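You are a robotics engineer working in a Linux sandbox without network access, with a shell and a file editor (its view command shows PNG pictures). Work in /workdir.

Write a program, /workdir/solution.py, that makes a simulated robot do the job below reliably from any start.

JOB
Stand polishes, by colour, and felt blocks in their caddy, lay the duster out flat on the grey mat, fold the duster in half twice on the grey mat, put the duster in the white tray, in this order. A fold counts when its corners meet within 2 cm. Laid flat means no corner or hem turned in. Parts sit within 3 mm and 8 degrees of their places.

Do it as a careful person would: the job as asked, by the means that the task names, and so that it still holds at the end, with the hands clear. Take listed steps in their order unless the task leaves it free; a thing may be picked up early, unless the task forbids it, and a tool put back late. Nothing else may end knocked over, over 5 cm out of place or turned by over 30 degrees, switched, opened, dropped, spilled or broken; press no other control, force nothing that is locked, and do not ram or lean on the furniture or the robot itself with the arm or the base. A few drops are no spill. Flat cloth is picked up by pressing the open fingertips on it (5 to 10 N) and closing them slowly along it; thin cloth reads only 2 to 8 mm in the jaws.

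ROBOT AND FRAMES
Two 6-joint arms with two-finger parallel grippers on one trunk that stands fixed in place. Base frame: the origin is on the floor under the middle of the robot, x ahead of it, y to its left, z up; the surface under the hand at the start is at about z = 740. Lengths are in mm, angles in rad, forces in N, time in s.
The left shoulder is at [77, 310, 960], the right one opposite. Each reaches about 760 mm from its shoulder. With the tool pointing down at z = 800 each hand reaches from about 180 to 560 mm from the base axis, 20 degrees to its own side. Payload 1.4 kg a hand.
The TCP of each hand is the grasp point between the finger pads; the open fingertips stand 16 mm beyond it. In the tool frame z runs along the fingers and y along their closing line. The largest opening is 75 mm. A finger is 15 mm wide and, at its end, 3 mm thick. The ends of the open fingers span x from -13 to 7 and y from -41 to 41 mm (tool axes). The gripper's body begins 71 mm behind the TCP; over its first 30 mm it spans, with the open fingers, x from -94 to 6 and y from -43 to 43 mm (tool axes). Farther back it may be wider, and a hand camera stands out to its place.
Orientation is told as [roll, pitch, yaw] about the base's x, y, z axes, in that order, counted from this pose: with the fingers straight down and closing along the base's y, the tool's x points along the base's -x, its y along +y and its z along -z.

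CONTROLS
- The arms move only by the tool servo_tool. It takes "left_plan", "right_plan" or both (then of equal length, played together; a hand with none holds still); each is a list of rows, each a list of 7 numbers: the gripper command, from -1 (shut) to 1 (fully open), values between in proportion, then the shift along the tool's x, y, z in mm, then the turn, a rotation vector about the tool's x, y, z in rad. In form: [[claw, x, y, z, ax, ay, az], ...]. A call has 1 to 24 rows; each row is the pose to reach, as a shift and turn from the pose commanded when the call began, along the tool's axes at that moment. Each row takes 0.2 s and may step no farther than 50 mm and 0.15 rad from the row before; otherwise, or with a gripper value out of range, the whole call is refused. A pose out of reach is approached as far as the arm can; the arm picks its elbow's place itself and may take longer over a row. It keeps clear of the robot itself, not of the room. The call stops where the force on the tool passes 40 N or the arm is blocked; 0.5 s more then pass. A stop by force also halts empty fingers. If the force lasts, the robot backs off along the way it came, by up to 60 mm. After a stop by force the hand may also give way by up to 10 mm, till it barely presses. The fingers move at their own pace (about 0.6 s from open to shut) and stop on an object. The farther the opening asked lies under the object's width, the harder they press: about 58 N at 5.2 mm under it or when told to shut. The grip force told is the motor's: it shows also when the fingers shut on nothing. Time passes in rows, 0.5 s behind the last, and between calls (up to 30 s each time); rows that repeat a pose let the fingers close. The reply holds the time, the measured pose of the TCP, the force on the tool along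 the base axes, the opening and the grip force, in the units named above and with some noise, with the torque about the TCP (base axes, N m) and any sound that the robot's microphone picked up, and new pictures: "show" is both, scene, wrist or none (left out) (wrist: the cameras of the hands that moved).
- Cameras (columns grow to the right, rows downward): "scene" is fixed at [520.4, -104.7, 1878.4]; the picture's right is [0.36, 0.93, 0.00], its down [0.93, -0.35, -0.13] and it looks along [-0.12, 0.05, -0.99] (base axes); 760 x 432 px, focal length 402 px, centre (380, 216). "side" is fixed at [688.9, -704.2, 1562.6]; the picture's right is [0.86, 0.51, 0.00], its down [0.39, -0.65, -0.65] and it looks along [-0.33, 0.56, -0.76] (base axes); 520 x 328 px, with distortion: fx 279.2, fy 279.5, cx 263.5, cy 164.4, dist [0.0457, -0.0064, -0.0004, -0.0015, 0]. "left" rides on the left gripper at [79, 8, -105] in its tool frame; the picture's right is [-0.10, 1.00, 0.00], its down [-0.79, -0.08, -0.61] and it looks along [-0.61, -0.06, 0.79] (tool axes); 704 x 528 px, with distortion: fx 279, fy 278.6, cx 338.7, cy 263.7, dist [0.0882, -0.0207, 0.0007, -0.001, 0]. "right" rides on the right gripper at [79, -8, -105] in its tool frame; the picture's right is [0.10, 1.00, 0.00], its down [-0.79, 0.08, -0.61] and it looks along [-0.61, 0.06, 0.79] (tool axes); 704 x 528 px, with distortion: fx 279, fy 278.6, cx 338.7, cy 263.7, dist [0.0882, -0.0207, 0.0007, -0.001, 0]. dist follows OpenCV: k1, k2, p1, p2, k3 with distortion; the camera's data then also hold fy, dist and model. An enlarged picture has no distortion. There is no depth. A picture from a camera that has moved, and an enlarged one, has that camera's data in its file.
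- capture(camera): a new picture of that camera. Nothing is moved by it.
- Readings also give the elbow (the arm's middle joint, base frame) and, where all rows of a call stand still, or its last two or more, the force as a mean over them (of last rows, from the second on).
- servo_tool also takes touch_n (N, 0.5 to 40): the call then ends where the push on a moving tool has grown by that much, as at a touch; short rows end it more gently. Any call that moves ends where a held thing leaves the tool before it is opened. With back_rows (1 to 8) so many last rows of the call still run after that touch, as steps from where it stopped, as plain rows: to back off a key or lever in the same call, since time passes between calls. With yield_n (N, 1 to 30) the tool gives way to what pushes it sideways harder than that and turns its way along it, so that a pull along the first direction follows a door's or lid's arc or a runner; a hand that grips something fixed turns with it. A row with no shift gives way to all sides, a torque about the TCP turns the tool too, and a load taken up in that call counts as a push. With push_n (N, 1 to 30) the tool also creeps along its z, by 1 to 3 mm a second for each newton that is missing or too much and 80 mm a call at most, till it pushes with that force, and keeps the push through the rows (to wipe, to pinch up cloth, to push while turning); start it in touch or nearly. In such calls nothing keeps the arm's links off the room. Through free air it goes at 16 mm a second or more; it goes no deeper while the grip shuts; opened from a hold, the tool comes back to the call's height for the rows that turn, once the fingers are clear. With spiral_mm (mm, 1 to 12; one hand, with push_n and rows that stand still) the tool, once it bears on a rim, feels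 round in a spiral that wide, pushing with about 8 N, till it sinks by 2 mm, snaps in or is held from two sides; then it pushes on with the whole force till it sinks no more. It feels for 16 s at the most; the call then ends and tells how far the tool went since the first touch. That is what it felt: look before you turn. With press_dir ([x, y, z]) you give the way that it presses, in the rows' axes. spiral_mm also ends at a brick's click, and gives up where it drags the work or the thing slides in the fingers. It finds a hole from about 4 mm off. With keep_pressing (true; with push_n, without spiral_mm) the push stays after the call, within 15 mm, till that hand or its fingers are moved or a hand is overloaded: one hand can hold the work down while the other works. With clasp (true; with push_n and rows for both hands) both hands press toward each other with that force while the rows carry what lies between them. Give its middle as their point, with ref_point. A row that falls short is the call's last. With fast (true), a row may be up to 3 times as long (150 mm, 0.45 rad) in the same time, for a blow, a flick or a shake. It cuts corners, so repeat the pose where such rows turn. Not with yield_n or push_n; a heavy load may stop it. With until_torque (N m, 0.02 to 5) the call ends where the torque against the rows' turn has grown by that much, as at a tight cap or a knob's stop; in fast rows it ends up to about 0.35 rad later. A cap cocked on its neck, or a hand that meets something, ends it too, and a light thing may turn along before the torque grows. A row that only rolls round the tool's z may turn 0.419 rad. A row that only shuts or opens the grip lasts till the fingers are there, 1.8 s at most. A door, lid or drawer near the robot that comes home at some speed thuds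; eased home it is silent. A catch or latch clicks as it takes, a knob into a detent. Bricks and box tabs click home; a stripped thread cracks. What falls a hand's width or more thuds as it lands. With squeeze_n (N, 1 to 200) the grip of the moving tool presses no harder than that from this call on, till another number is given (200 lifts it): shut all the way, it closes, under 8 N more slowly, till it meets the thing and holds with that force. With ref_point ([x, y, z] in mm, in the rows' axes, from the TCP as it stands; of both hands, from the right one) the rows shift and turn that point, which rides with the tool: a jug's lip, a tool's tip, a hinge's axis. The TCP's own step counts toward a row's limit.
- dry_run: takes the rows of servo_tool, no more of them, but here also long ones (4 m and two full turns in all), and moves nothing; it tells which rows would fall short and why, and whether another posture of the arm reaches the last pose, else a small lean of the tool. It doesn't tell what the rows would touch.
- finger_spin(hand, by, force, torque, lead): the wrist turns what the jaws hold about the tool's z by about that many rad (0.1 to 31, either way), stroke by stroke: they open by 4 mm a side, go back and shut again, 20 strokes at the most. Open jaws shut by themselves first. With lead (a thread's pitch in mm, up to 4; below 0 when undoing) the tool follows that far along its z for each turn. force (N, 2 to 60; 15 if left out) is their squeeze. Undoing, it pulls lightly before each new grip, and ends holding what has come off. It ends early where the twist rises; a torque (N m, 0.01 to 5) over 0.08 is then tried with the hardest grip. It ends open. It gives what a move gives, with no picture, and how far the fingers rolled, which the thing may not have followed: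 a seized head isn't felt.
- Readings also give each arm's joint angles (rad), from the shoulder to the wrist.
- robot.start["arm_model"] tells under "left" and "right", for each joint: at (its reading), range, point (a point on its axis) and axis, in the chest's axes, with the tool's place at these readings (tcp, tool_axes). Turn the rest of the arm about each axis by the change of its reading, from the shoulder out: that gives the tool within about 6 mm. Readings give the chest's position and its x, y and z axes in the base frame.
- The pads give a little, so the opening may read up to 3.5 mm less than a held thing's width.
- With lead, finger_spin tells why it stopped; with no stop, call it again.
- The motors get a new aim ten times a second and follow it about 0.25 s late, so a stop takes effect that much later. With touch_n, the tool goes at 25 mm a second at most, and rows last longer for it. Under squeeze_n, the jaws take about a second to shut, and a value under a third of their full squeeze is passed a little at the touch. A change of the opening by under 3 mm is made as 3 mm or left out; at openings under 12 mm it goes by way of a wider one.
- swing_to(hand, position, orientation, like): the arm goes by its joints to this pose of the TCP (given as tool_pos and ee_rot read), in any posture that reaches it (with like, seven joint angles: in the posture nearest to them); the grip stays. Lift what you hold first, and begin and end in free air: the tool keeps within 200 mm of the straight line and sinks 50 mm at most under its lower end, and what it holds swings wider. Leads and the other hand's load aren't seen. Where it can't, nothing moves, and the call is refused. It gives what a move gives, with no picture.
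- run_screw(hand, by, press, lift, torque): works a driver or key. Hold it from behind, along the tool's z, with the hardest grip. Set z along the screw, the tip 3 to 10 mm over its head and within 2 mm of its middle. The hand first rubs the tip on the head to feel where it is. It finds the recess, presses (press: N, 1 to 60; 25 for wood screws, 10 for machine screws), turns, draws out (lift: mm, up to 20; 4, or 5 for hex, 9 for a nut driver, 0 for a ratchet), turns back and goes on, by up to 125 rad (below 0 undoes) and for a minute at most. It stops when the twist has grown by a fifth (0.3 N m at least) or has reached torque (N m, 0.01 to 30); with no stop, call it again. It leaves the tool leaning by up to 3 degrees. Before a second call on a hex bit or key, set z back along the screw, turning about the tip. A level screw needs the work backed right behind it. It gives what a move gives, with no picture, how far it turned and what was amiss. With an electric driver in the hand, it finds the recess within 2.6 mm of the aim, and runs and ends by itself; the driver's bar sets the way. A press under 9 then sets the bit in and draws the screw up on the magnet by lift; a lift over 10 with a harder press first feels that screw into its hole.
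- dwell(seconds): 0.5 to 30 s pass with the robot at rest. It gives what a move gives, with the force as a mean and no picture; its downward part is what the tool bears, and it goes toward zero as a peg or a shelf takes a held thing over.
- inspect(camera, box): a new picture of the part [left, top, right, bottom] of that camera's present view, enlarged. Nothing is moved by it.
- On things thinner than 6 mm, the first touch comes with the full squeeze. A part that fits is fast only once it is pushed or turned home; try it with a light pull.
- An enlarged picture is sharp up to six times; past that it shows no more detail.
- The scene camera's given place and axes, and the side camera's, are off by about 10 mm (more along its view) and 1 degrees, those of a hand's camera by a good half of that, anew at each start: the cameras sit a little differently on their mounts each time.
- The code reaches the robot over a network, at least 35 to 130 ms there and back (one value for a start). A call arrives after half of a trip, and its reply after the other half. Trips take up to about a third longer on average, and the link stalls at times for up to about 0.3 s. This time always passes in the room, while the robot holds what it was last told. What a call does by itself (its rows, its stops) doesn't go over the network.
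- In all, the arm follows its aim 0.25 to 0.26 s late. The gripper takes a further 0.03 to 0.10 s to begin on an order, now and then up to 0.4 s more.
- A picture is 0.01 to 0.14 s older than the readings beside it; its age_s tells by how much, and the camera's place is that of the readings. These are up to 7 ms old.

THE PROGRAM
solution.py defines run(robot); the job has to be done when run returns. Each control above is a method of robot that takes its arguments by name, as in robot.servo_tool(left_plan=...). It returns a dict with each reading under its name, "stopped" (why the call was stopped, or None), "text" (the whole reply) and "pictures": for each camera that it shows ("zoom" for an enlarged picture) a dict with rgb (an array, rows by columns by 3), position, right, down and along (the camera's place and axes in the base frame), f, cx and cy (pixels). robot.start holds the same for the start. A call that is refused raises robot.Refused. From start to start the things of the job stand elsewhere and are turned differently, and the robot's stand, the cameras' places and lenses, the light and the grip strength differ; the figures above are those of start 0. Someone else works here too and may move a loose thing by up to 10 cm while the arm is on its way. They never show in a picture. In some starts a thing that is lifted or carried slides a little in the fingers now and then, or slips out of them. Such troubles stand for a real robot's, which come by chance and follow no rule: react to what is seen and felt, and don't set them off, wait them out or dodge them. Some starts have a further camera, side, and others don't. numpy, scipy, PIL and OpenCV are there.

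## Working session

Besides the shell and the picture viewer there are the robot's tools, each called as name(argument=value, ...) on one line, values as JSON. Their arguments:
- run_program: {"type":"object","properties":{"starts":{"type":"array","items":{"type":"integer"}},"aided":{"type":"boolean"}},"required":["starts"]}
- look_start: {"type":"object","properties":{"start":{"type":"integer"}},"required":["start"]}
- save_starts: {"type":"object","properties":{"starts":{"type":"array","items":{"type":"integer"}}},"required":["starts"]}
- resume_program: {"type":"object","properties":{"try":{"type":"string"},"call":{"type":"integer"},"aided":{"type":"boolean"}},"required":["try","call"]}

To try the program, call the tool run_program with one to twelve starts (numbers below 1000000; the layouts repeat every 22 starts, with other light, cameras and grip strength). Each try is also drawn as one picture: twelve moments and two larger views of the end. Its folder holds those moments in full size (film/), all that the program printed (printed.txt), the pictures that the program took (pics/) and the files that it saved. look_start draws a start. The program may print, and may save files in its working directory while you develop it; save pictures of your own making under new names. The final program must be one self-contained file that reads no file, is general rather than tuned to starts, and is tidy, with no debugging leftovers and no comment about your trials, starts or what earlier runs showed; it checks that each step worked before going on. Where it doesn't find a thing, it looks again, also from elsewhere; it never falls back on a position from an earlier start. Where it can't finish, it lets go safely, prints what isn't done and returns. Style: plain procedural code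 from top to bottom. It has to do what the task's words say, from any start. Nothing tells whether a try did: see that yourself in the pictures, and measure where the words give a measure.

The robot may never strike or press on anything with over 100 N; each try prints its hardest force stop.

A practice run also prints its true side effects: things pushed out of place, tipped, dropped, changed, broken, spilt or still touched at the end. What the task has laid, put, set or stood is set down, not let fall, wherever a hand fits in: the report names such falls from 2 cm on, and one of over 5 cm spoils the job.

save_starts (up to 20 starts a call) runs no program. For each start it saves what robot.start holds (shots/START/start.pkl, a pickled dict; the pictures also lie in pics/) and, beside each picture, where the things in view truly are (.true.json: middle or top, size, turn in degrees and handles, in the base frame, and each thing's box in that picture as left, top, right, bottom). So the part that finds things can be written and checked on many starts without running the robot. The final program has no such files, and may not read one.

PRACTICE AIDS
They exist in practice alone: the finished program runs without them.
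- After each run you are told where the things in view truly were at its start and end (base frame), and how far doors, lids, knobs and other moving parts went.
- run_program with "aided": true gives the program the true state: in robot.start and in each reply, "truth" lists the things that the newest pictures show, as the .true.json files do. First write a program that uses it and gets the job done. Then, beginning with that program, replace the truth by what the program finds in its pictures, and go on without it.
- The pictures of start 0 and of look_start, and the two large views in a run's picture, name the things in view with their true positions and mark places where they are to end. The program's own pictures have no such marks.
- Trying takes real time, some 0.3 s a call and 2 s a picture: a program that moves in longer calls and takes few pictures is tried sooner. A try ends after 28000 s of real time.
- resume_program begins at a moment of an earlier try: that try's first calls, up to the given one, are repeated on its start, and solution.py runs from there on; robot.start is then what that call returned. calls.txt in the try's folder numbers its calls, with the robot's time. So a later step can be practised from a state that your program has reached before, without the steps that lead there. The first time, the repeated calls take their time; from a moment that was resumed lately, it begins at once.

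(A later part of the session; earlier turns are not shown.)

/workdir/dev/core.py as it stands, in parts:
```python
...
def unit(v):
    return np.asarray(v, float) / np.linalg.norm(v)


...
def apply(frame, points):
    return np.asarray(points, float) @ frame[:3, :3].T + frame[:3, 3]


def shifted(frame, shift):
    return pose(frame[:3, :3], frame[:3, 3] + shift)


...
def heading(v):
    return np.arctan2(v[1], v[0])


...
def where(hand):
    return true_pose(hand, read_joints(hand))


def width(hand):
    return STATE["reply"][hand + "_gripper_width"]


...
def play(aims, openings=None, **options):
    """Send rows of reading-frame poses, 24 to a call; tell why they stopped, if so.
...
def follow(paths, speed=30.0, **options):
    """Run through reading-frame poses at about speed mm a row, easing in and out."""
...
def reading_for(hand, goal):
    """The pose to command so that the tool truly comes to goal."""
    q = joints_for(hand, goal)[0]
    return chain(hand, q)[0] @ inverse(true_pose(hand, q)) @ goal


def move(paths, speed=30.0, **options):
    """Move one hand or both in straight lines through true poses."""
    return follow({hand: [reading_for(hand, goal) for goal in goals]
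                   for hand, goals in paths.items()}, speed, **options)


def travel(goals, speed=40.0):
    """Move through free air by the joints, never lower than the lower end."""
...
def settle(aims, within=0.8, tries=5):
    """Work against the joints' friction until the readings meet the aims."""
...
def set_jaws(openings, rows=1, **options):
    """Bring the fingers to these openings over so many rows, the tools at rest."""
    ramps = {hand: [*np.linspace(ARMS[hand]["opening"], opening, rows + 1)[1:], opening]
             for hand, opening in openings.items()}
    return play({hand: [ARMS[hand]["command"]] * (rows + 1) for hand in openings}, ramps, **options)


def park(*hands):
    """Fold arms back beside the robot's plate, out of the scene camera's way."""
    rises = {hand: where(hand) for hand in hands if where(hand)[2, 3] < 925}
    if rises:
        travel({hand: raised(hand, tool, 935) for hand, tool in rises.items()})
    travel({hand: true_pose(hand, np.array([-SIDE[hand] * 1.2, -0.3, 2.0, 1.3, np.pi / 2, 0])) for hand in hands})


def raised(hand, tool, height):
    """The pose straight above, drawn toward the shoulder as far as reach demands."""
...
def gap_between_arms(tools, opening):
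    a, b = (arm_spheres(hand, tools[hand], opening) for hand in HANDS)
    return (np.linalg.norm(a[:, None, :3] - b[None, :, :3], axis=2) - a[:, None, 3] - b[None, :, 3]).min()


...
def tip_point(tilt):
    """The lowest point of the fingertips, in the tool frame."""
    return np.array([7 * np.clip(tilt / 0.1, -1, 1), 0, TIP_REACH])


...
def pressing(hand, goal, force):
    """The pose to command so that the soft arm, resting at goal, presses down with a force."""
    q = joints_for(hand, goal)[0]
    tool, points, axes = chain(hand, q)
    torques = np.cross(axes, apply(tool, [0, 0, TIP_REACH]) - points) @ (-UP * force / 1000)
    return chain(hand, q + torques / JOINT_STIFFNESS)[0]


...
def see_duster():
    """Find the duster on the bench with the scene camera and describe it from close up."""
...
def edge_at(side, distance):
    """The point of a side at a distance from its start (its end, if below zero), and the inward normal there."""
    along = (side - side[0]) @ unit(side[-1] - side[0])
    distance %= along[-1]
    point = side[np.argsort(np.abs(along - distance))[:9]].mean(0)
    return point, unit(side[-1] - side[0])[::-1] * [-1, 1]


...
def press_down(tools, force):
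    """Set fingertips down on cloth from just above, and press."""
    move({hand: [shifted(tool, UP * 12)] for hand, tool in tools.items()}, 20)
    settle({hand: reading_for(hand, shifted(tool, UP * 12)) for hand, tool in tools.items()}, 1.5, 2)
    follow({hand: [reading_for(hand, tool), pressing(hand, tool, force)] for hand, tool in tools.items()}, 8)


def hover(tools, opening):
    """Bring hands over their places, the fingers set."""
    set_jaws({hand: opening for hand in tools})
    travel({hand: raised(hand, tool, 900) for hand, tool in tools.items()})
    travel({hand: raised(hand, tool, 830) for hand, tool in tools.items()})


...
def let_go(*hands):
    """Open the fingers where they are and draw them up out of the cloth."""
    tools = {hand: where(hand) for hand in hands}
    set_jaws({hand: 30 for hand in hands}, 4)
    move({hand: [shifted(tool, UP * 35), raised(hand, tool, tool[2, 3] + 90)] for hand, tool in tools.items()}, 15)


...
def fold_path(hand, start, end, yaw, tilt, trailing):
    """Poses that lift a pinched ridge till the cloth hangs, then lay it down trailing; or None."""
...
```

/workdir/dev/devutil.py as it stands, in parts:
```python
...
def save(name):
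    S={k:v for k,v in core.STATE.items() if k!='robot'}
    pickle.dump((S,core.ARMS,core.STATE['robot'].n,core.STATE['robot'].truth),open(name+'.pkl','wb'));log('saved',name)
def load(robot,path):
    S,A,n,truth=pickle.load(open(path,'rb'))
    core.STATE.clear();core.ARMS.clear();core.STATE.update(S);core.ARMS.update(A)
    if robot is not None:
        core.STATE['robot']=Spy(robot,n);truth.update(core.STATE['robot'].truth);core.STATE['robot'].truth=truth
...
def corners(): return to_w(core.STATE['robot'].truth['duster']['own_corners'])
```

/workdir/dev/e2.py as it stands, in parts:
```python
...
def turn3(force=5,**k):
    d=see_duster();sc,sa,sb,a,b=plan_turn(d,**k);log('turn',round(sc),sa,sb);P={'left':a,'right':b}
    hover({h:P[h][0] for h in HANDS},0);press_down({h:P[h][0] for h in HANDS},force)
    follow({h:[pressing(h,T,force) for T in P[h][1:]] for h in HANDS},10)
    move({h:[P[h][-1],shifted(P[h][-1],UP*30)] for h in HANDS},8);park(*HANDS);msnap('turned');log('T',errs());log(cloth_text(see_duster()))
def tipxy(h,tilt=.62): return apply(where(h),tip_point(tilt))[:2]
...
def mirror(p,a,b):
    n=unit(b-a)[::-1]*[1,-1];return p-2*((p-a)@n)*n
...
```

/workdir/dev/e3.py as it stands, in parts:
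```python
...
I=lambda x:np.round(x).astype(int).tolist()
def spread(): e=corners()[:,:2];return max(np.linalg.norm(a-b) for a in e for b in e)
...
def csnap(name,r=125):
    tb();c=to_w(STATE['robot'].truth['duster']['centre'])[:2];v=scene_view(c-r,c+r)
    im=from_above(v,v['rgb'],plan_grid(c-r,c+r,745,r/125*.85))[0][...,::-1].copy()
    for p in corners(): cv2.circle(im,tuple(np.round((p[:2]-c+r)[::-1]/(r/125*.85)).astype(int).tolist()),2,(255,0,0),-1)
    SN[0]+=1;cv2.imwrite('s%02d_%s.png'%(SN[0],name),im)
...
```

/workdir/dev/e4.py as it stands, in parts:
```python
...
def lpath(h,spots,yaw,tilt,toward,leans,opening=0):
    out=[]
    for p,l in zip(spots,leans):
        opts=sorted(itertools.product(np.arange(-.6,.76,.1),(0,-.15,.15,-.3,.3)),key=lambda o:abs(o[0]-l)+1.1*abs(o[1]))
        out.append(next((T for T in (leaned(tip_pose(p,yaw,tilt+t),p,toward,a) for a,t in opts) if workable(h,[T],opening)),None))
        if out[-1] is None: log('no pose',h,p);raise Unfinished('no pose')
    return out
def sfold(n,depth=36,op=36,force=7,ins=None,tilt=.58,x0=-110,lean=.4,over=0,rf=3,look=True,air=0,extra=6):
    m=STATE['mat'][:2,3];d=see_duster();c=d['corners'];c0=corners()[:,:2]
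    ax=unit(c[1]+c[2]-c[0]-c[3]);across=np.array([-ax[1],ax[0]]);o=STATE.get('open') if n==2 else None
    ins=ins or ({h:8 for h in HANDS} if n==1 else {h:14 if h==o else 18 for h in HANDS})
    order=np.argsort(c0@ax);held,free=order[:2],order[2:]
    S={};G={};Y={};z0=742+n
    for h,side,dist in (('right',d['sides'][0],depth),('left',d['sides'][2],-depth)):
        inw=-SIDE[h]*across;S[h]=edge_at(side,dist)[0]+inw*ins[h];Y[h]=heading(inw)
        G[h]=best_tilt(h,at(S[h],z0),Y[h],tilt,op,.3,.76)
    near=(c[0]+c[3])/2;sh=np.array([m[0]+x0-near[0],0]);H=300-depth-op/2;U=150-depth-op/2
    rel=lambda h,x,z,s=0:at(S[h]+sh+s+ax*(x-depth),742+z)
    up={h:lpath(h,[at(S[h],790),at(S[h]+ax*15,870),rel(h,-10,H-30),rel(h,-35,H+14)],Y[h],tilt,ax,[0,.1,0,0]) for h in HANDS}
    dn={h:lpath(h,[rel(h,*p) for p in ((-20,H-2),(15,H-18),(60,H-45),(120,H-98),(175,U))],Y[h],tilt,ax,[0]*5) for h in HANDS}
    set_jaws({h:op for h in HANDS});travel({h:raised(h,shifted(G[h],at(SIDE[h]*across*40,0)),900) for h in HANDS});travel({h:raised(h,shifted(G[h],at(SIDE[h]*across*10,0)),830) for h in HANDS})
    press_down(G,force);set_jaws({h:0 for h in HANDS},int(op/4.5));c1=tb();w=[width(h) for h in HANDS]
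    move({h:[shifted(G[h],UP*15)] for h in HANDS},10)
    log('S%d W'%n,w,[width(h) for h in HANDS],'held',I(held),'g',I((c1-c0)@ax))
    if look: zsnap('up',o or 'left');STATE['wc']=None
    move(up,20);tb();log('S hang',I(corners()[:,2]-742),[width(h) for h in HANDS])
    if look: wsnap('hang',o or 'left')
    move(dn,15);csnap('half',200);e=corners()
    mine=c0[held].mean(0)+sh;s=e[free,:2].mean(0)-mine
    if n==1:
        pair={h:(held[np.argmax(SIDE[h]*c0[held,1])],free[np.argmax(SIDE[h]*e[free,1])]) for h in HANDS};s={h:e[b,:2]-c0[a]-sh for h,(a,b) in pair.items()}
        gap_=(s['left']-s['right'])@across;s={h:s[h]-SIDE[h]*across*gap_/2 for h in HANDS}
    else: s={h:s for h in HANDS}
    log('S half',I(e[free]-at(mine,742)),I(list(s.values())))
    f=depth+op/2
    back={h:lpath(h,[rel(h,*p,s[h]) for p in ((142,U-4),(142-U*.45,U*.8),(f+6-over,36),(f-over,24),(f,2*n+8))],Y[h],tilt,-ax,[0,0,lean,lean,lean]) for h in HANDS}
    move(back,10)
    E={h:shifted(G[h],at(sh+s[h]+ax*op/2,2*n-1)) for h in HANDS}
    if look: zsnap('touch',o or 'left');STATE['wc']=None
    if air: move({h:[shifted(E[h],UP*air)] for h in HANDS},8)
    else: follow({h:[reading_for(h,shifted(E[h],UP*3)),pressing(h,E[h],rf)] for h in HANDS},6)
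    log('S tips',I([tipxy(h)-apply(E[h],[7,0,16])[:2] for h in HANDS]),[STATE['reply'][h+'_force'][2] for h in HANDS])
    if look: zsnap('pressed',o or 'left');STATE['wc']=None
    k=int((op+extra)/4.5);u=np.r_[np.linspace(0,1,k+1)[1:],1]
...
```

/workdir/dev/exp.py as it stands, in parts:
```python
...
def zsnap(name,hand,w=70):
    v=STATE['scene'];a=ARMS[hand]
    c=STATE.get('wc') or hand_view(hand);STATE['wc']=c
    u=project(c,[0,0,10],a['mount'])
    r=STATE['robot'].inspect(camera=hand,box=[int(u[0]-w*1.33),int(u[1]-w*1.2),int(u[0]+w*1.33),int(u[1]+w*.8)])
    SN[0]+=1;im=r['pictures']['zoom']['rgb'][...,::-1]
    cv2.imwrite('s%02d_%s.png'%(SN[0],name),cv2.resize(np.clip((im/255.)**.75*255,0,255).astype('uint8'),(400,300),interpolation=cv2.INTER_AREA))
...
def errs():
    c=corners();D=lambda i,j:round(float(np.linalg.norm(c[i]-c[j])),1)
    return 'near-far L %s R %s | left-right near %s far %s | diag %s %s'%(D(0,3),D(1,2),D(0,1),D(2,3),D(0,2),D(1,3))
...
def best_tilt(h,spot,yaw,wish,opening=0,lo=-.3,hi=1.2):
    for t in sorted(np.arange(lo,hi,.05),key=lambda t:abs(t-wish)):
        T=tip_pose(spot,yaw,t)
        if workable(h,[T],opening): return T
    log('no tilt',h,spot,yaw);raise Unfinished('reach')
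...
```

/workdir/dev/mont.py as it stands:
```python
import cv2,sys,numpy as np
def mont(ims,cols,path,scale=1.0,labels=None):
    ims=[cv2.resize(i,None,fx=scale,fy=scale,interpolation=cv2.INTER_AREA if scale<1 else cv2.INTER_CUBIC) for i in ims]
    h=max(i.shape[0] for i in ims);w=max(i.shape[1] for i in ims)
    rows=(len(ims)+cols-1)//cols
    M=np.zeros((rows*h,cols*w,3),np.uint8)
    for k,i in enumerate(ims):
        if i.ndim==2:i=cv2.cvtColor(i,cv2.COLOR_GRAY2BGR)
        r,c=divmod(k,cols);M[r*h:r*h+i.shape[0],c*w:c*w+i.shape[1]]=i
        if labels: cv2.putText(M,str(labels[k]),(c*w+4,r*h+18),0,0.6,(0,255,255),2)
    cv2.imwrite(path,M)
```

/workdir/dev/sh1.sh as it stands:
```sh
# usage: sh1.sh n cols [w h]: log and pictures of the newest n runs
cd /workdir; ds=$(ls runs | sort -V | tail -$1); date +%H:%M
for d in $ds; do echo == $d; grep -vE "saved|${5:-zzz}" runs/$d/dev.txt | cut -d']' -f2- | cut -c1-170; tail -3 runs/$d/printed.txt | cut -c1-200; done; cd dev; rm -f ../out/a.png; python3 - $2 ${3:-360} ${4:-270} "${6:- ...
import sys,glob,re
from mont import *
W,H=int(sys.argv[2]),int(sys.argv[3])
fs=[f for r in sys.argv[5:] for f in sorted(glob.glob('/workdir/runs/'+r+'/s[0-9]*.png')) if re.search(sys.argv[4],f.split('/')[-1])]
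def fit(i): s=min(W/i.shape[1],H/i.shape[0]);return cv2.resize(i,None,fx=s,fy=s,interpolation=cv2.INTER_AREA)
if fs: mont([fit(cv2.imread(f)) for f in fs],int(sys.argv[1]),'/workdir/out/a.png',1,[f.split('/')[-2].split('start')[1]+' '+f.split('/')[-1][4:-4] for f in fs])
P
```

View /workdir/out/a.png

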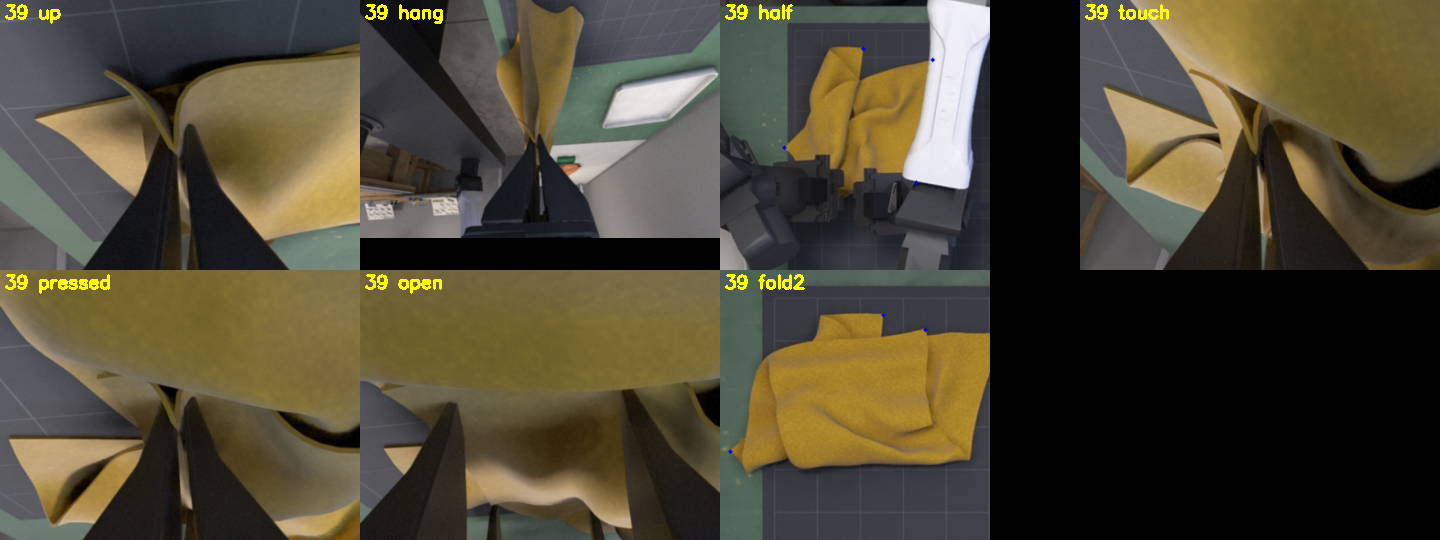

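```bash
cd /workdir/dev; python3 - <<'P'
s=open('e4.py').read()
s=s.replace("air=0,extra=6):","air=0,extra=6,short=6,to=.3,tc=.7,oi=4.5,f2=7):")
s=s.replace("{h:14 if h==o else 18 for h in HANDS})","{h:oi if h==o else 18 for h in HANDS});TL={h:tilt if n==1 else to if h==o else tc for h in HANDS}")
s=s.replace("""Y[h]=heading(inw)
        G[h]=best_tilt(h,at(S[h],z0),Y[h],tilt,op,.3,.76)""","""Y[h]=heading(inw)
        if h==o: t=edge_at(side,dist+18)[0]-edge_at(side,dist-18)[0];Y[h]=heading(t)+np.pi/2
        G[h]=best_tilt(h,at(S[h],743 if h==o else z0),Y[h],TL[h],op,.2,.76)""")
s=s.replace("Y[h],tilt,ax","Y[h],TL[h],ax").replace("Y[h],tilt,-ax","Y[h],TL[h],-ax")
s=s.replace("s={h:s[h]-SIDE[h]*across*gap_/2 for h in HANDS}","s={h:s[h]-SIDE[h]*across*gap_/2+ax*short for h in HANDS}")
s=s.replace("    set_jaws({h:op for h in HANDS});travel","    log('gap',round(gap_between_arms(G,op)))\n    set_jaws({h:op for h in HANDS});travel")
open('e4.py','w').write(s)
P
cat > ../solution.py <<'E'
import sys,os; sys.path.insert(0,'/workdir/dev')
from e4 import *
def run(robot):
    load(robot,'/workdir/runs/055_start39/laid.pkl');LIMIT[0]=450
    sfold(1);STATE['open']='left';turn3();save('turned');sfold(2)
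E
```

```text
(no output)
```

resume_program(try="055_start39", call=91, aided=true)

```text
start 39: the program ran to its end; ended at 298 s after 83 calls; force stops 0; side effects: none; picture: runs/057_start39/film.png
truly, at the start (base frame, mm): polish caddy middle [547.0, 505.0, 757.0], turned -78.0 degrees; coarse polish middle [371.0, 515.0, 786.0], turned 88.0 degrees; medium polish middle [374.0, 378.0, 786.0], turned -178.0 degrees; fine polish middle [378.0, 587.0, 786.0], turned -29.0 degrees; felt block middle [310.0, 519.0, 772.0], turned -108.0 degrees; felt block middle [445.0, 428.0, 772.0], turned -136.0 degrees; duster middle [393.0, -177.0, 740.0], its own corners [[241.0, -16.0, 735.0], [237.0, -318.0, 727.0], [537.0, -331.0, 741.0], [543.0, -30.0, 742.0]], 100% lying open; grey mat top [475.0, 170.0, 742.0], turned -90.0 degrees; white tray top [660.0, -178.0, 744.0], turned -83.0 degrees
truly, at the end (base frame, mm): polish caddy middle [547.0, 505.0, 757.0], turned -78.0 degrees; coarse polish middle [371.0, 515.0, 786.0], turned 88.0 degrees; medium polish middle [374.0, 378.0, 786.0], turned -178.0 degrees; fine polish middle [378.0, 587.0, 786.0], turned -29.0 degrees; felt block middle [310.0, 519.0, 772.0], turned -108.0 degrees; felt block middle [445.0, 428.0, 772.0], turned -136.0 degrees; duster middle [420.0, 69.0, 756.0], its own corners [[359.0, 143.0, 743.0], [350.0, 86.0, 751.0], [362.0, 132.0, 747.0], [340.0, 126.0, 745.0]], 22% lying open; grey mat top [475.0, 170.0, 742.0], turned -90.0 degrees; white tray top [660.0, -178.0, 744.0], turned -83.0 degrees
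```

```bash
cd /workdir/dev; bash sh1.sh 1 5 300 225
```

```text
05:55
== 057_start39
 gap 183
 S1 W [2.7, 2.9] [2.7, 2.7] held [0, 1] g [36, 15, -34, -18]
 S hang [258, 236, 14, 16] [2.7, 2.7]
 S half [[2, 148, 1], [-24, -152, 1]] [[-5, -2], [-6, -2]]
 S tips [[7, 2], [0, 2]] [6.6, 4.4]
 F1 near-far L 15.7 R 28.7 | left-right near 281.9 far 301.1 | diag 299.7 284.6 [[15, -4], [25, 14]]
 turn 70 0 0
 turned corners [[142, -15, 3], [-138, -21, 2], [-155, 1, 1], [141, 0, 1]] 768.0 0.51
 T near-far L 15.2 R 27.8 | left-right near 280.1 far 296.0 | diag 297.4 279.8
 c [[-162, -143], [137, -139], [139, 0], [-154, 1]] L [144. 299. 139. 293.] D [333. 323.] A 0.476 dent [5. 5. 6. 2.]
 gap 7
 S2 W [1.7, 2.9] [1.7, 2.1] held [2, 1] g [-20, 0, 29, -17]
 S hang [17, 272, 265, 12] [1.7, 2.1]
 S half [[-10, -42, 2], [8, -23, 1]] [[-2, -32], [-2, -32]]
 S tips [[-1, -2], [-2, 0]] [7.4, 3.6]
 F2 rel [[6, 21], [-3, -36], [9, 10], [-13, 4]] max 57.7
```

View /workdir/out/a.png

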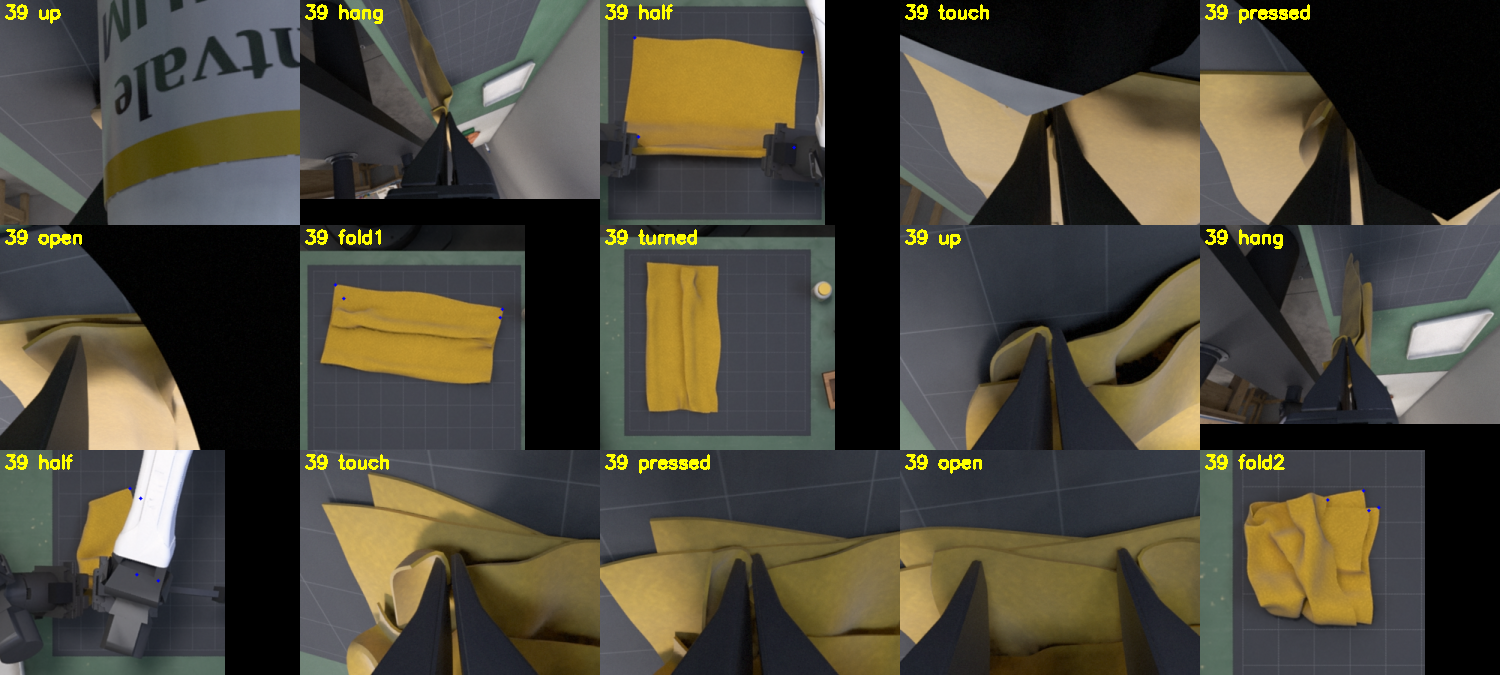

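```bash
cd /workdir/dev; cat >> e4.py <<'E'
def ufold(n,e=37.5,op=38,force=7,tilt=.58,to=.45,tc=.68,oi=4.5,ci=18,x0=40,rf=3,look=True,extra=4,short=0,opc=None,rel_='iron'):
    m=STATE['mat'][:2,3];d=see_duster();c=d['corners'];c0=corners()[:,:2]
    ax=unit(c[1]+c[2]-c[0]-c[3]);across=np.array([-ax[1],ax[0]]);o=STATE.get('open') if n==2 else None
    ins={h:8 if n==1 else oi if h==o else ci for h in HANDS};TL={h:tilt if n==1 else to if h==o else tc for h in HANDS}
    order=np.argsort(c0@ax);low,upp=order[:2],order[2:]
    if n==2:
        Bs=(2,3) if o=='left' else (0,1);low=sorted(low,key=lambda i:i not in Bs);upp=sorted(upp,key=lambda i:i not in Bs)
    else: low=sorted(low,key=lambda i:-c0[i,1]);upp=sorted(upp,key=lambda i:-c0[i,1])
    S={};G={};Y={}
    for h,side,sg in (('right',d['sides'][0],1),('left',d['sides'][2],-1)):
        inw=-SIDE[h]*across;S[h]=edge_at(side,np.linalg.norm(side[-1]-side[0])/2+sg*e)[0]+inw*ins[h];Y[h]=heading(inw)
        G[h]=best_tilt(h,at(S[h],743 if h==o else 742+n),Y[h],TL[h],op,.2,.76)
    far=(c[1]+c[2])/2;sh=np.array([m[0]+x0-far[0],0]);U=150-e-op/2;W=150+e-op/2
    rel=lambda h,x,z,s=0:at(S[h]+sh+s+ax*(x+150-e),742+z)
    up={h:lpath(h,[at(S[h],790),at(S[h],860),rel(h,-20,W-10),rel(h,40,W+14)],Y[h],TL[h],ax,[0,0,0,.1]) for h in HANDS}
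    dn={h:lpath(h,[rel(h,*p) for p in ((28,W-2),(0,W-16),(-45,(W+U)/2-4),(-(W-U)-18,U+14))],Y[h],TL[h],ax,[.2,.2,.1,0]) for h in HANDS}
    log('gap',round(gap_between_arms(G,op)),'B-T',I([c0[low[0]]-c0[low[1]],c0[upp[0]]-c0[upp[1]]]))
    set_jaws({h:op for h in HANDS});travel({h:raised(h,shifted(G[h],at(SIDE[h]*across*40,0)),900) for h in HANDS});travel({h:raised(h,shifted(G[h],at(SIDE[h]*across*10,0)),830) for h in HANDS})
    press_down(G,force);t0=[tipxy(h)-S[h] for h in HANDS]
    if look: zsnap('press',o or 'right');STATE['wc']=None
    set_jaws({h:0 for h in HANDS},int(op/4.5));c1=tb();w=[width(h) for h in HANDS]
    move({h:[shifted(G[h],UP*15)] for h in HANDS},10)
    log('U%d W'%n,w,[width(h) for h in HANDS],'tip',I(t0),'g',I(((c1-c0)@ax)[[*low,*upp]]))
    if look: zsnap('up',o or 'right');STATE['wc']=None
    move(up,20);tb();z=corners();log('U hang',I(z[[*low,*upp]]-at(z[:,:2].mean(0),742)),[width(h) for h in HANDS])
    move(dn,15);csnap('half',200);q=corners()
    def offsets(q,frm):
        if n==2: return {h:q[low,:2].mean(0)-frm[upp].mean(0) for h in HANDS}
        s={h:q[low[k],:2]-frm[upp[k]] for k,h in enumerate(HANDS)};g=(s['left']-s['right'])@across
        return {h:s[h]-SIDE[h]*across*g/2-ax*short for h in HANDS}
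    s=offsets(q,c0+sh);log('U half',I(q[low]-at(c0[upp].mean(0)+sh,742)),I(list(s.values())))
    back={h:lpath(h,[rel(h,*p,s[h]) for p in ((-40,U+14),(32,U+10),(24,U-3),(4,U-14),(-30,U*.55),(-U+36,24),(-U+14,2*n+8))],Y[h],TL[h],ax,[0,.1,.2,.2,.2,.1,0]) for h in HANDS}
    move(back,10);E={h:back[h][-1] for h in HANDS}
    for it in range(2):
        if it==0: csnap('over',140)
        else: tb()
        q2=corners();r=offsets(q2,q2[:,:2]);log('U over lowmoved',I(q2[low,:2]-q[low,:2]),'r',I(list(r.values())),'z',I(q2[:,2]-742))
        E={h:shifted(E[h],at(r[h]-ax*max(0,r[h]@ax),0)) for h in HANDS};move({h:[E[h]] for h in HANDS},5)
    E={h:shifted(G[h],at((apply(E[h],tip_point(.6))-apply(G[h],tip_point(.6)))[:2],2*n)) for h in HANDS}
    tb();q3=corners()[:,:2]
    if rel_=='iron':
        follow({h:[reading_for(h,shifted(E[h],UP*3)),pressing(h,E[h],rf)] for h in HANDS},6)
        if look: zsnap('pressed',o or 'right');STATE['wc']=None
        k=int((op+extra)/4.5);u=np.r_[np.linspace(0,1,k+1)[1:],1]
        E1={h:shifted(E[h],at(-ax*(op+extra)/2,0)) for h in HANDS}
        play({h:[shifted(ARMS[h]['command'],at(-ax*(op+extra)/2*x,0)) for x in u] for h in HANDS},{h:(op+extra)*u for h in HANDS})
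    else:
        E1={h:shifted(E[h],at(-ax*25,6)) for h in HANDS};u=np.r_[np.linspace(0,1,9)[1:],1]
        play({h:[shifted(ARMS[h]['command'],at(-ax*25*x,0)) for x in u] for h in HANDS},{h:50*u for h in HANDS})
    if look: zsnap('open',o or 'right');STATE['wc']=None
    move({h:[shifted(E1[h],UP*35),shifted(E1[h],at(SIDE[h]*across*60,90))] for h in HANDS},12);park(*HANDS)
    csnap('fold%d'%n,200 if n==1 else 125);q=corners()[:,:2];log('U release moved',I((q-q3)[[*low,*upp]]))
    if n==1: log('F1',errs(),I(q[low]-q[upp]))
    else: log('F2 rel',I((q-q.mean(0))[[*low,*upp]]),'max %.1f'%spread())
    save('fold%d'%n)
E
cat > ../solution.py <<'E'
import sys,os; sys.path.insert(0,'/workdir/dev')
from e4 import *
def run(robot):
    load(robot,'/workdir/runs/055_start39/turned.pkl');LIMIT[0]=450
    ufold(2)
E
```

```text
(no output)
```

resume_program(try="055_start39", call=167, aided=true)

```text
start 39: the program ran to its end; ended at 369 s after 40 calls; force stops 0; side effects: none; picture: runs/058_start39/film.png
truly, at the start (base frame, mm): polish caddy middle [547.0, 505.0, 757.0], turned -78.0 degrees; coarse polish middle [371.0, 515.0, 786.0], turned 88.0 degrees; medium polish middle [374.0, 378.0, 786.0], turned -178.0 degrees; fine polish middle [378.0, 587.0, 786.0], turned -29.0 degrees; felt block middle [310.0, 519.0, 772.0], turned -108.0 degrees; felt block middle [445.0, 428.0, 772.0], turned -136.0 degrees; duster middle [393.0, -177.0, 740.0], its own corners [[241.0, -16.0, 735.0], [237.0, -318.0, 727.0], [537.0, -331.0, 741.0], [543.0, -30.0, 742.0]], 100% lying open; grey mat top [475.0, 170.0, 742.0], turned -90.0 degrees; white tray top [660.0, -178.0, 744.0], turned -83.0 degrees
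truly, at the end (base frame, mm): polish caddy middle [547.0, 505.0, 757.0], turned -78.0 degrees; coarse polish middle [371.0, 515.0, 786.0], turned 88.0 degrees; medium polish middle [374.0, 378.0, 786.0], turned -178.0 degrees; fine polish middle [378.0, 587.0, 786.0], turned -29.0 degrees; felt block middle [310.0, 519.0, 772.0], turned -108.0 degrees; felt block middle [445.0, 428.0, 772.0], turned -136.0 degrees; duster middle [430.0, 65.0, 749.0], its own corners [[505.0, 133.0, 746.0], [488.0, 111.0, 743.0], [499.0, 130.0, 743.0], [501.0, 140.0, 745.0]], 23% lying open; grey mat top [475.0, 170.0, 742.0], turned -90.0 degrees; white tray top [660.0, -178.0, 744.0], turned -83.0 degrees
```

```bash
cd /workdir/dev; bash sh1.sh 1 4 340 255
```

```text
06:01
== 058_start39
 gap 29 B-T [[-2, -1], [-1, -4]]
 U2 W [1.5, 1.7] [1.5, 1.7] tip [[0, 1], [0, -2]] g [17, 16, -12, -7]
 U hang [[-18, 9, 9], [-28, -16, 2], [24, 16, 83], [22, -8, 73]] [1.5, 1.5]
 U half [[2, -4, 1], [-6, -28, 1]] [[-2, -16], [-2, -16]]
 U over lowmoved [[-5, -2], [-3, -2]] r [[-30, -5], [-30, -5]] z [2, 1, 1, 1]
 U over lowmoved [[-10, -19], [-12, -15]] r [[-8, -14], [-8, -14]] z [4, 1, 1, 2]
 U release moved [[-1, -10], [-2, -9], [1, -9], [0, -7]]
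 F2 rel [[1, 2], [-10, -18], [3, 12], [7, 4]] max 31.8
```

View /workdir/out/a.png

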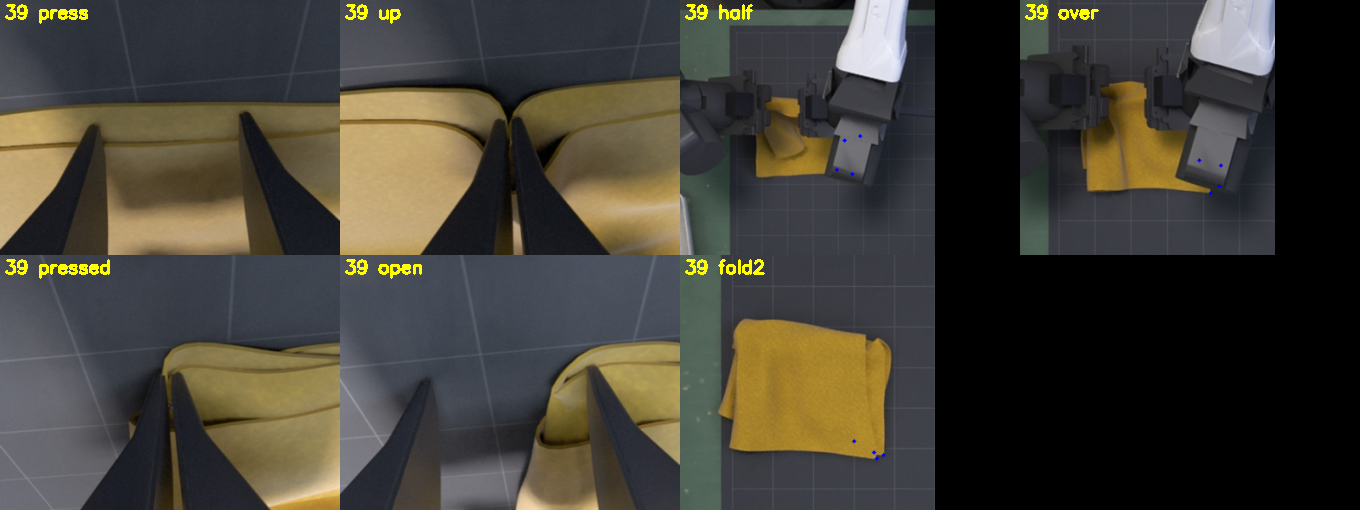

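```bash
cd /workdir/dev; cat >> e4.py <<'E'
def rfold(op=38,force=7,to=.55,tc=.62,oi=4.5,ci=20,so=20,sc=-12,lift=22,op2=36,z2=748,endx=-110,look=True,bias=0,lean=.4,way=1):
    m=STATE['mat'][:2,3];d=see_duster();c=d['corners'];c0=corners()[:,:2]
    ax=unit(c[1]+c[2]-c[0]-c[3]);across=np.array([-ax[1],ax[0]]);o=STATE['open'];k=[h for h in HANDS if h!=o][0]
    ins={o:oi,k:ci};TL={o:to,k:tc};sl={o:so,k:sc}
    order=np.argsort(c0@ax);Bs=(2,3) if o=='left' else (0,1);ix=[*sorted(order[:2],key=lambda i:i not in Bs),*sorted(order[2:],key=lambda i:i not in Bs)]
    S={};G={};G2={};P={};oc=c[:2] if o=='right' else c[2:];cc=c[2:] if o=='right' else c[:2];tr=ax*way
    for dy in (0,-30,30,-60,60):
      for h,side in (('right',d['sides'][0]),('left',d['sides'][2])):
        mid=oc.mean(0)+(h!=o)*.5*(cc.mean(0)-oc.mean(0))+ax*bias
        inw=-SIDE[h]*across;S[h]=side[np.argsort(np.abs((side-mid)@ax))[:7]].mean(0)+inw*ins[h]
        G[h]=best_tilt(h,at(S[h],743 if h==o else 744),heading(inw),TL[h],op,.2,.76);st=S[h]+inw*sl[h]
        G2[h]=shifted(G[h],at(inw*sl[h],z2-(743 if h==o else 744)))
        P[h]=fold_path(h,st,st+[m[0]+(endx if way>0 else 15)-d['middle'][0],dy],heading(inw),TL[h],tr)
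      if all(P.values()): break
    log('gap',round(gap_between_arms(G,op)),round(gap_between_arms(G2,op)),'B-T',I([c0[ix[0]]-c0[ix[1]],c0[ix[2]]-c0[ix[3]]]))
    set_jaws({h:op for h in HANDS});travel({h:raised(h,shifted(G[h],at(SIDE[h]*across*40,0)),900) for h in HANDS});travel({h:raised(h,shifted(G[h],at(SIDE[h]*across*10,0)),830) for h in HANDS})
    press_down(G,force);t0=[tipxy(h)-S[h] for h in HANDS]
    def note(name,pics=HANDS):
        q=tb();t={h:tipxy(h) for h in HANDS}
        log(name,[width(h) for h in HANDS],'g',I(((q-c0)@ax)[ix]),I(((q-c0)@across)[ix]),'pred',I([q[ix[j]]-mirror(q[ix[j+2]],t['left'],t['right']) for j in (0,1)]))
        if look:
            for h in pics: zsnap(name+('O' if h==o else 'C'),h);STATE['wc']=None
    set_jaws({h:0 for h in HANDS},int(op/4.5));move({h:[shifted(G[h],UP*lift)] for h in HANDS},8);note('tent')
    set_jaws({h:op2 for h in HANDS},4);move({h:[shifted(G2[h],UP*(lift-6)),G2[h]] for h in HANDS},8);settle({h:reading_for(h,G2[h]) for h in HANDS},1.5,2);note('astride')
    set_jaws({h:0 for h in HANDS},7);move({h:[shifted(G2[h],UP*12)] for h in HANDS},8);note('clamp')
    move({h:P[h][:4] for h in HANDS},15);tb();z=corners();log('hang',I(z[ix]-z.mean(0)),[width(h) for h in HANDS])
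    move({h:P[h][4:] for h in HANDS},15);q=tb();log('down',I((q-q.mean(0))[ix]))
    if look: zsnap('downO',o);STATE['wc']=None
    let_go(*HANDS);move({h:[shifted(where(h),at(SIDE[h]*across*60,20))] for h in HANDS});park(*HANDS)
    csnap('fold2');q=corners()[:,:2];log('F2 rel',I((q-q.mean(0))[ix]),'max %.1f'%spread());save('fold2')
E
sed -i 's/ufold(2)/rfold()/' ../solution.py
```

```text
(no output)
```

resume_program(try="055_start39", call=167, aided=true)

```text
start 39: the program ran to its end; ended at 364 s after 44 calls; force stops 0; side effects: none; picture: runs/059_start39/film.png
truly, at the start (base frame, mm): polish caddy middle [547.0, 505.0, 757.0], turned -78.0 degrees; coarse polish middle [371.0, 515.0, 786.0], turned 88.0 degrees; medium polish middle [374.0, 378.0, 786.0], turned -178.0 degrees; fine polish middle [378.0, 587.0, 786.0], turned -29.0 degrees; felt block middle [310.0, 519.0, 772.0], turned -108.0 degrees; felt block middle [445.0, 428.0, 772.0], turned -136.0 degrees; duster middle [393.0, -177.0, 740.0], its own corners [[241.0, -16.0, 735.0], [237.0, -318.0, 727.0], [537.0, -331.0, 741.0], [543.0, -30.0, 742.0]], 100% lying open; grey mat top [475.0, 170.0, 742.0], turned -90.0 degrees; white tray top [660.0, -178.0, 744.0], turned -83.0 degrees
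truly, at the end (base frame, mm): polish caddy middle [547.0, 505.0, 757.0], turned -78.0 degrees; coarse polish middle [371.0, 515.0, 786.0], turned 88.0 degrees; medium polish middle [374.0, 378.0, 786.0], turned -178.0 degrees; fine polish middle [378.0, 587.0, 786.0], turned -29.0 degrees; felt block middle [310.0, 519.0, 772.0], turned -108.0 degrees; felt block middle [445.0, 428.0, 772.0], turned -136.0 degrees; duster middle [421.0, 108.0, 748.0], its own corners [[487.0, 190.0, 744.0], [478.0, 182.0, 743.0], [494.0, 180.0, 743.0], [502.0, 170.0, 743.0]], 26% lying open; grey mat top [475.0, 170.0, 742.0], turned -90.0 degrees; white tray top [660.0, -178.0, 744.0], turned -83.0 degrees
```

```bash
cd /workdir/dev; bash sh1.sh 1 4 340 255
```

```text
06:05
== 059_start39
 gap 27 19 B-T [[-2, -1], [-1, -4]]
 tent [2.3, 1.7] g [10, 10, -23, -25] [0, -5, 9, 8] pred [[-9, -12], [-8, -19]]
 astride [35.5, 35.5] g [9, 9, -20, -21] [1, -4, 9, 9] pred [[-13, -11], [-11, -19]]
 clamp [3.4, 1.7] g [30, 37, -22, -35] [11, 8, 9, 19] pred [[9, 0], [6, -16]]
 hang [[-9, -4, -7], [-13, -3, 5], [8, -6, -9], [14, 13, 10]] [3.4, 1.7]
 down [[4, 0], [-12, 2], [12, -10], [-3, 10]]
 F2 rel [[4, 0], [-12, 2], [12, -10], [-3, 10]] max 26.8
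```

View /workdir/out/a.png

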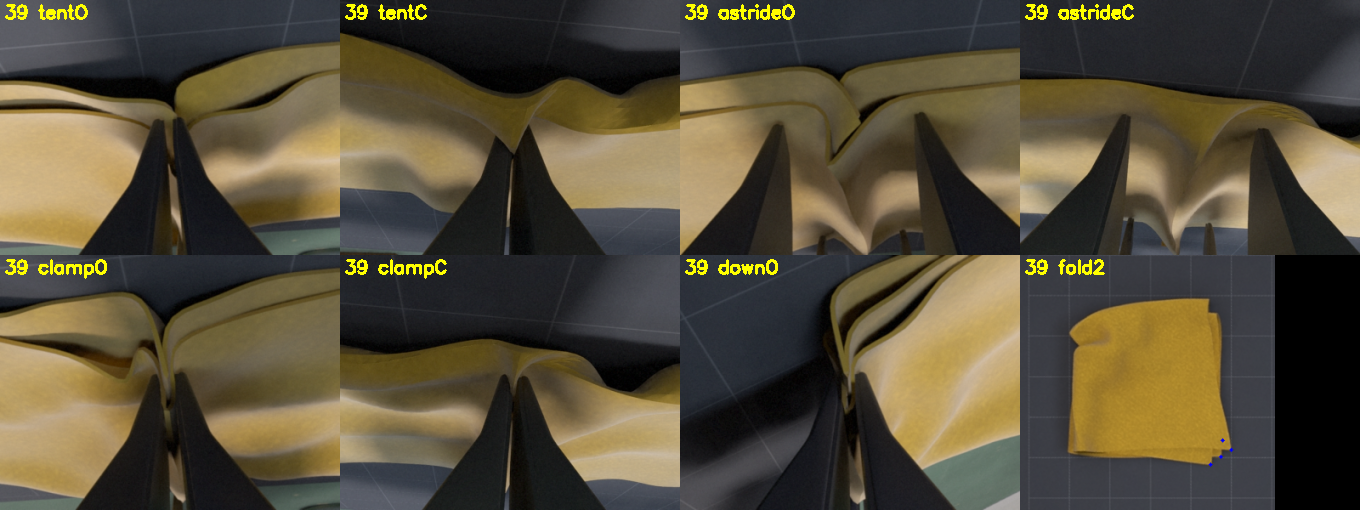

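```bash
cd /workdir/dev; cat >> e4.py <<'E'
def tubetest(x,ins,op,force,tilt=.6,h='right'):
    d=see_duster();c=d['corners'];c0=corners()[:,:2];ax=unit(c[1]+c[2]-c[0]-c[3]);across=np.array([-ax[1],ax[0]]);inw=-SIDE[h]*across
    side=d['sides'][0];S=edge_at(side,150+x)[0]+inw*ins;G={h:best_tilt(h,at(S,744),heading(inw),tilt,op,.2,.76)}
    hover(G,op);press_down(G,force);t=tipxy(h)-S;zsnap('p%d_%d'%(ins,op),h);STATE['wc']=None
    set_jaws({h:0},int(op/4.5));w=width(h);move({h:[shifted(G[h],UP*8)]},8);zsnap('shut',h);STATE['wc']=None
    move({h:[shifted(G[h],UP*45)]},8);zsnap('up',h);STATE['wc']=None
    log('tube',x,ins,op,force,'tip',I(t),'W',w,width(h))
    follow({h:[reading_for(h,G[h]),pressing(h,G[h],5)]},8);set_jaws({h:75},12);move({h:[shifted(G[h],UP*40)]},10);park(h);csnap('after',180)
E
sed -i 's/rfold()/tubetest(0,6,44,9);tubetest(-62,3,40,9);tubetest(62,9,56,10,.35)/' ../solution.py
```

```text
(no output)
```

resume_program(try="055_start39", call=167, aided=true)

```text
start 39: the program ran to its end; ended at 425 s after 73 calls; force stops 1, the hardest at 40 N; side effects: none; picture: runs/060_start39/film.png
truly, at the start (base frame, mm): polish caddy middle [547.0, 505.0, 757.0], turned -78.0 degrees; coarse polish middle [371.0, 515.0, 786.0], turned 88.0 degrees; medium polish middle [374.0, 378.0, 786.0], turned -178.0 degrees; fine polish middle [378.0, 587.0, 786.0], turned -29.0 degrees; felt block middle [310.0, 519.0, 772.0], turned -108.0 degrees; felt block middle [445.0, 428.0, 772.0], turned -136.0 degrees; duster middle [393.0, -177.0, 740.0], its own corners [[241.0, -16.0, 735.0], [237.0, -318.0, 727.0], [537.0, -331.0, 741.0], [543.0, -30.0, 742.0]], 100% lying open; grey mat top [475.0, 170.0, 742.0], turned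 -90.0 degrees; white tray top [660.0, -178.0, 744.0], turned -83.0 degrees
truly, at the end (base frame, mm): polish caddy middle [547.0, 505.0, 757.0], turned -78.0 degrees; coarse polish middle [371.0, 515.0, 786.0], turned 88.0 degrees; medium polish middle [374.0, 378.0, 786.0], turned -178.0 degrees; fine polish middle [378.0, 587.0, 786.0], turned -29.0 degrees; felt block middle [310.0, 519.0, 772.0], turned -108.0 degrees; felt block middle [445.0, 428.0, 772.0], turned -136.0 degrees; duster middle [452.0, 58.0, 746.0], its own corners [[604.0, 129.0, 745.0], [305.0, 116.0, 745.0], [303.0, 118.0, 743.0], [600.0, 125.0, 743.0]], 49% lying open; grey mat top [475.0, 170.0, 742.0], turned -90.0 degrees; white tray top [660.0, -178.0, 744.0], turned -83.0 degrees
```

```bash
cd /workdir/dev; bash sh1.sh 1 4 320 240
```

```text
06:11
== 060_start39
 tube 0 6 44 9 tip [-1, -1] W 5.1 2.1
 call 197 servo_tool stopped: stopped in row 5 (right hand): the force on the tool passed its limit at 40 N (the readings are from after the stop); the commanded pose is 
 tube -62 3 40 9 tip [-2, -3] W 4.4 2.1
 tube 62 9 56 10 tip [-1, 0] W 7.4 4.8
```

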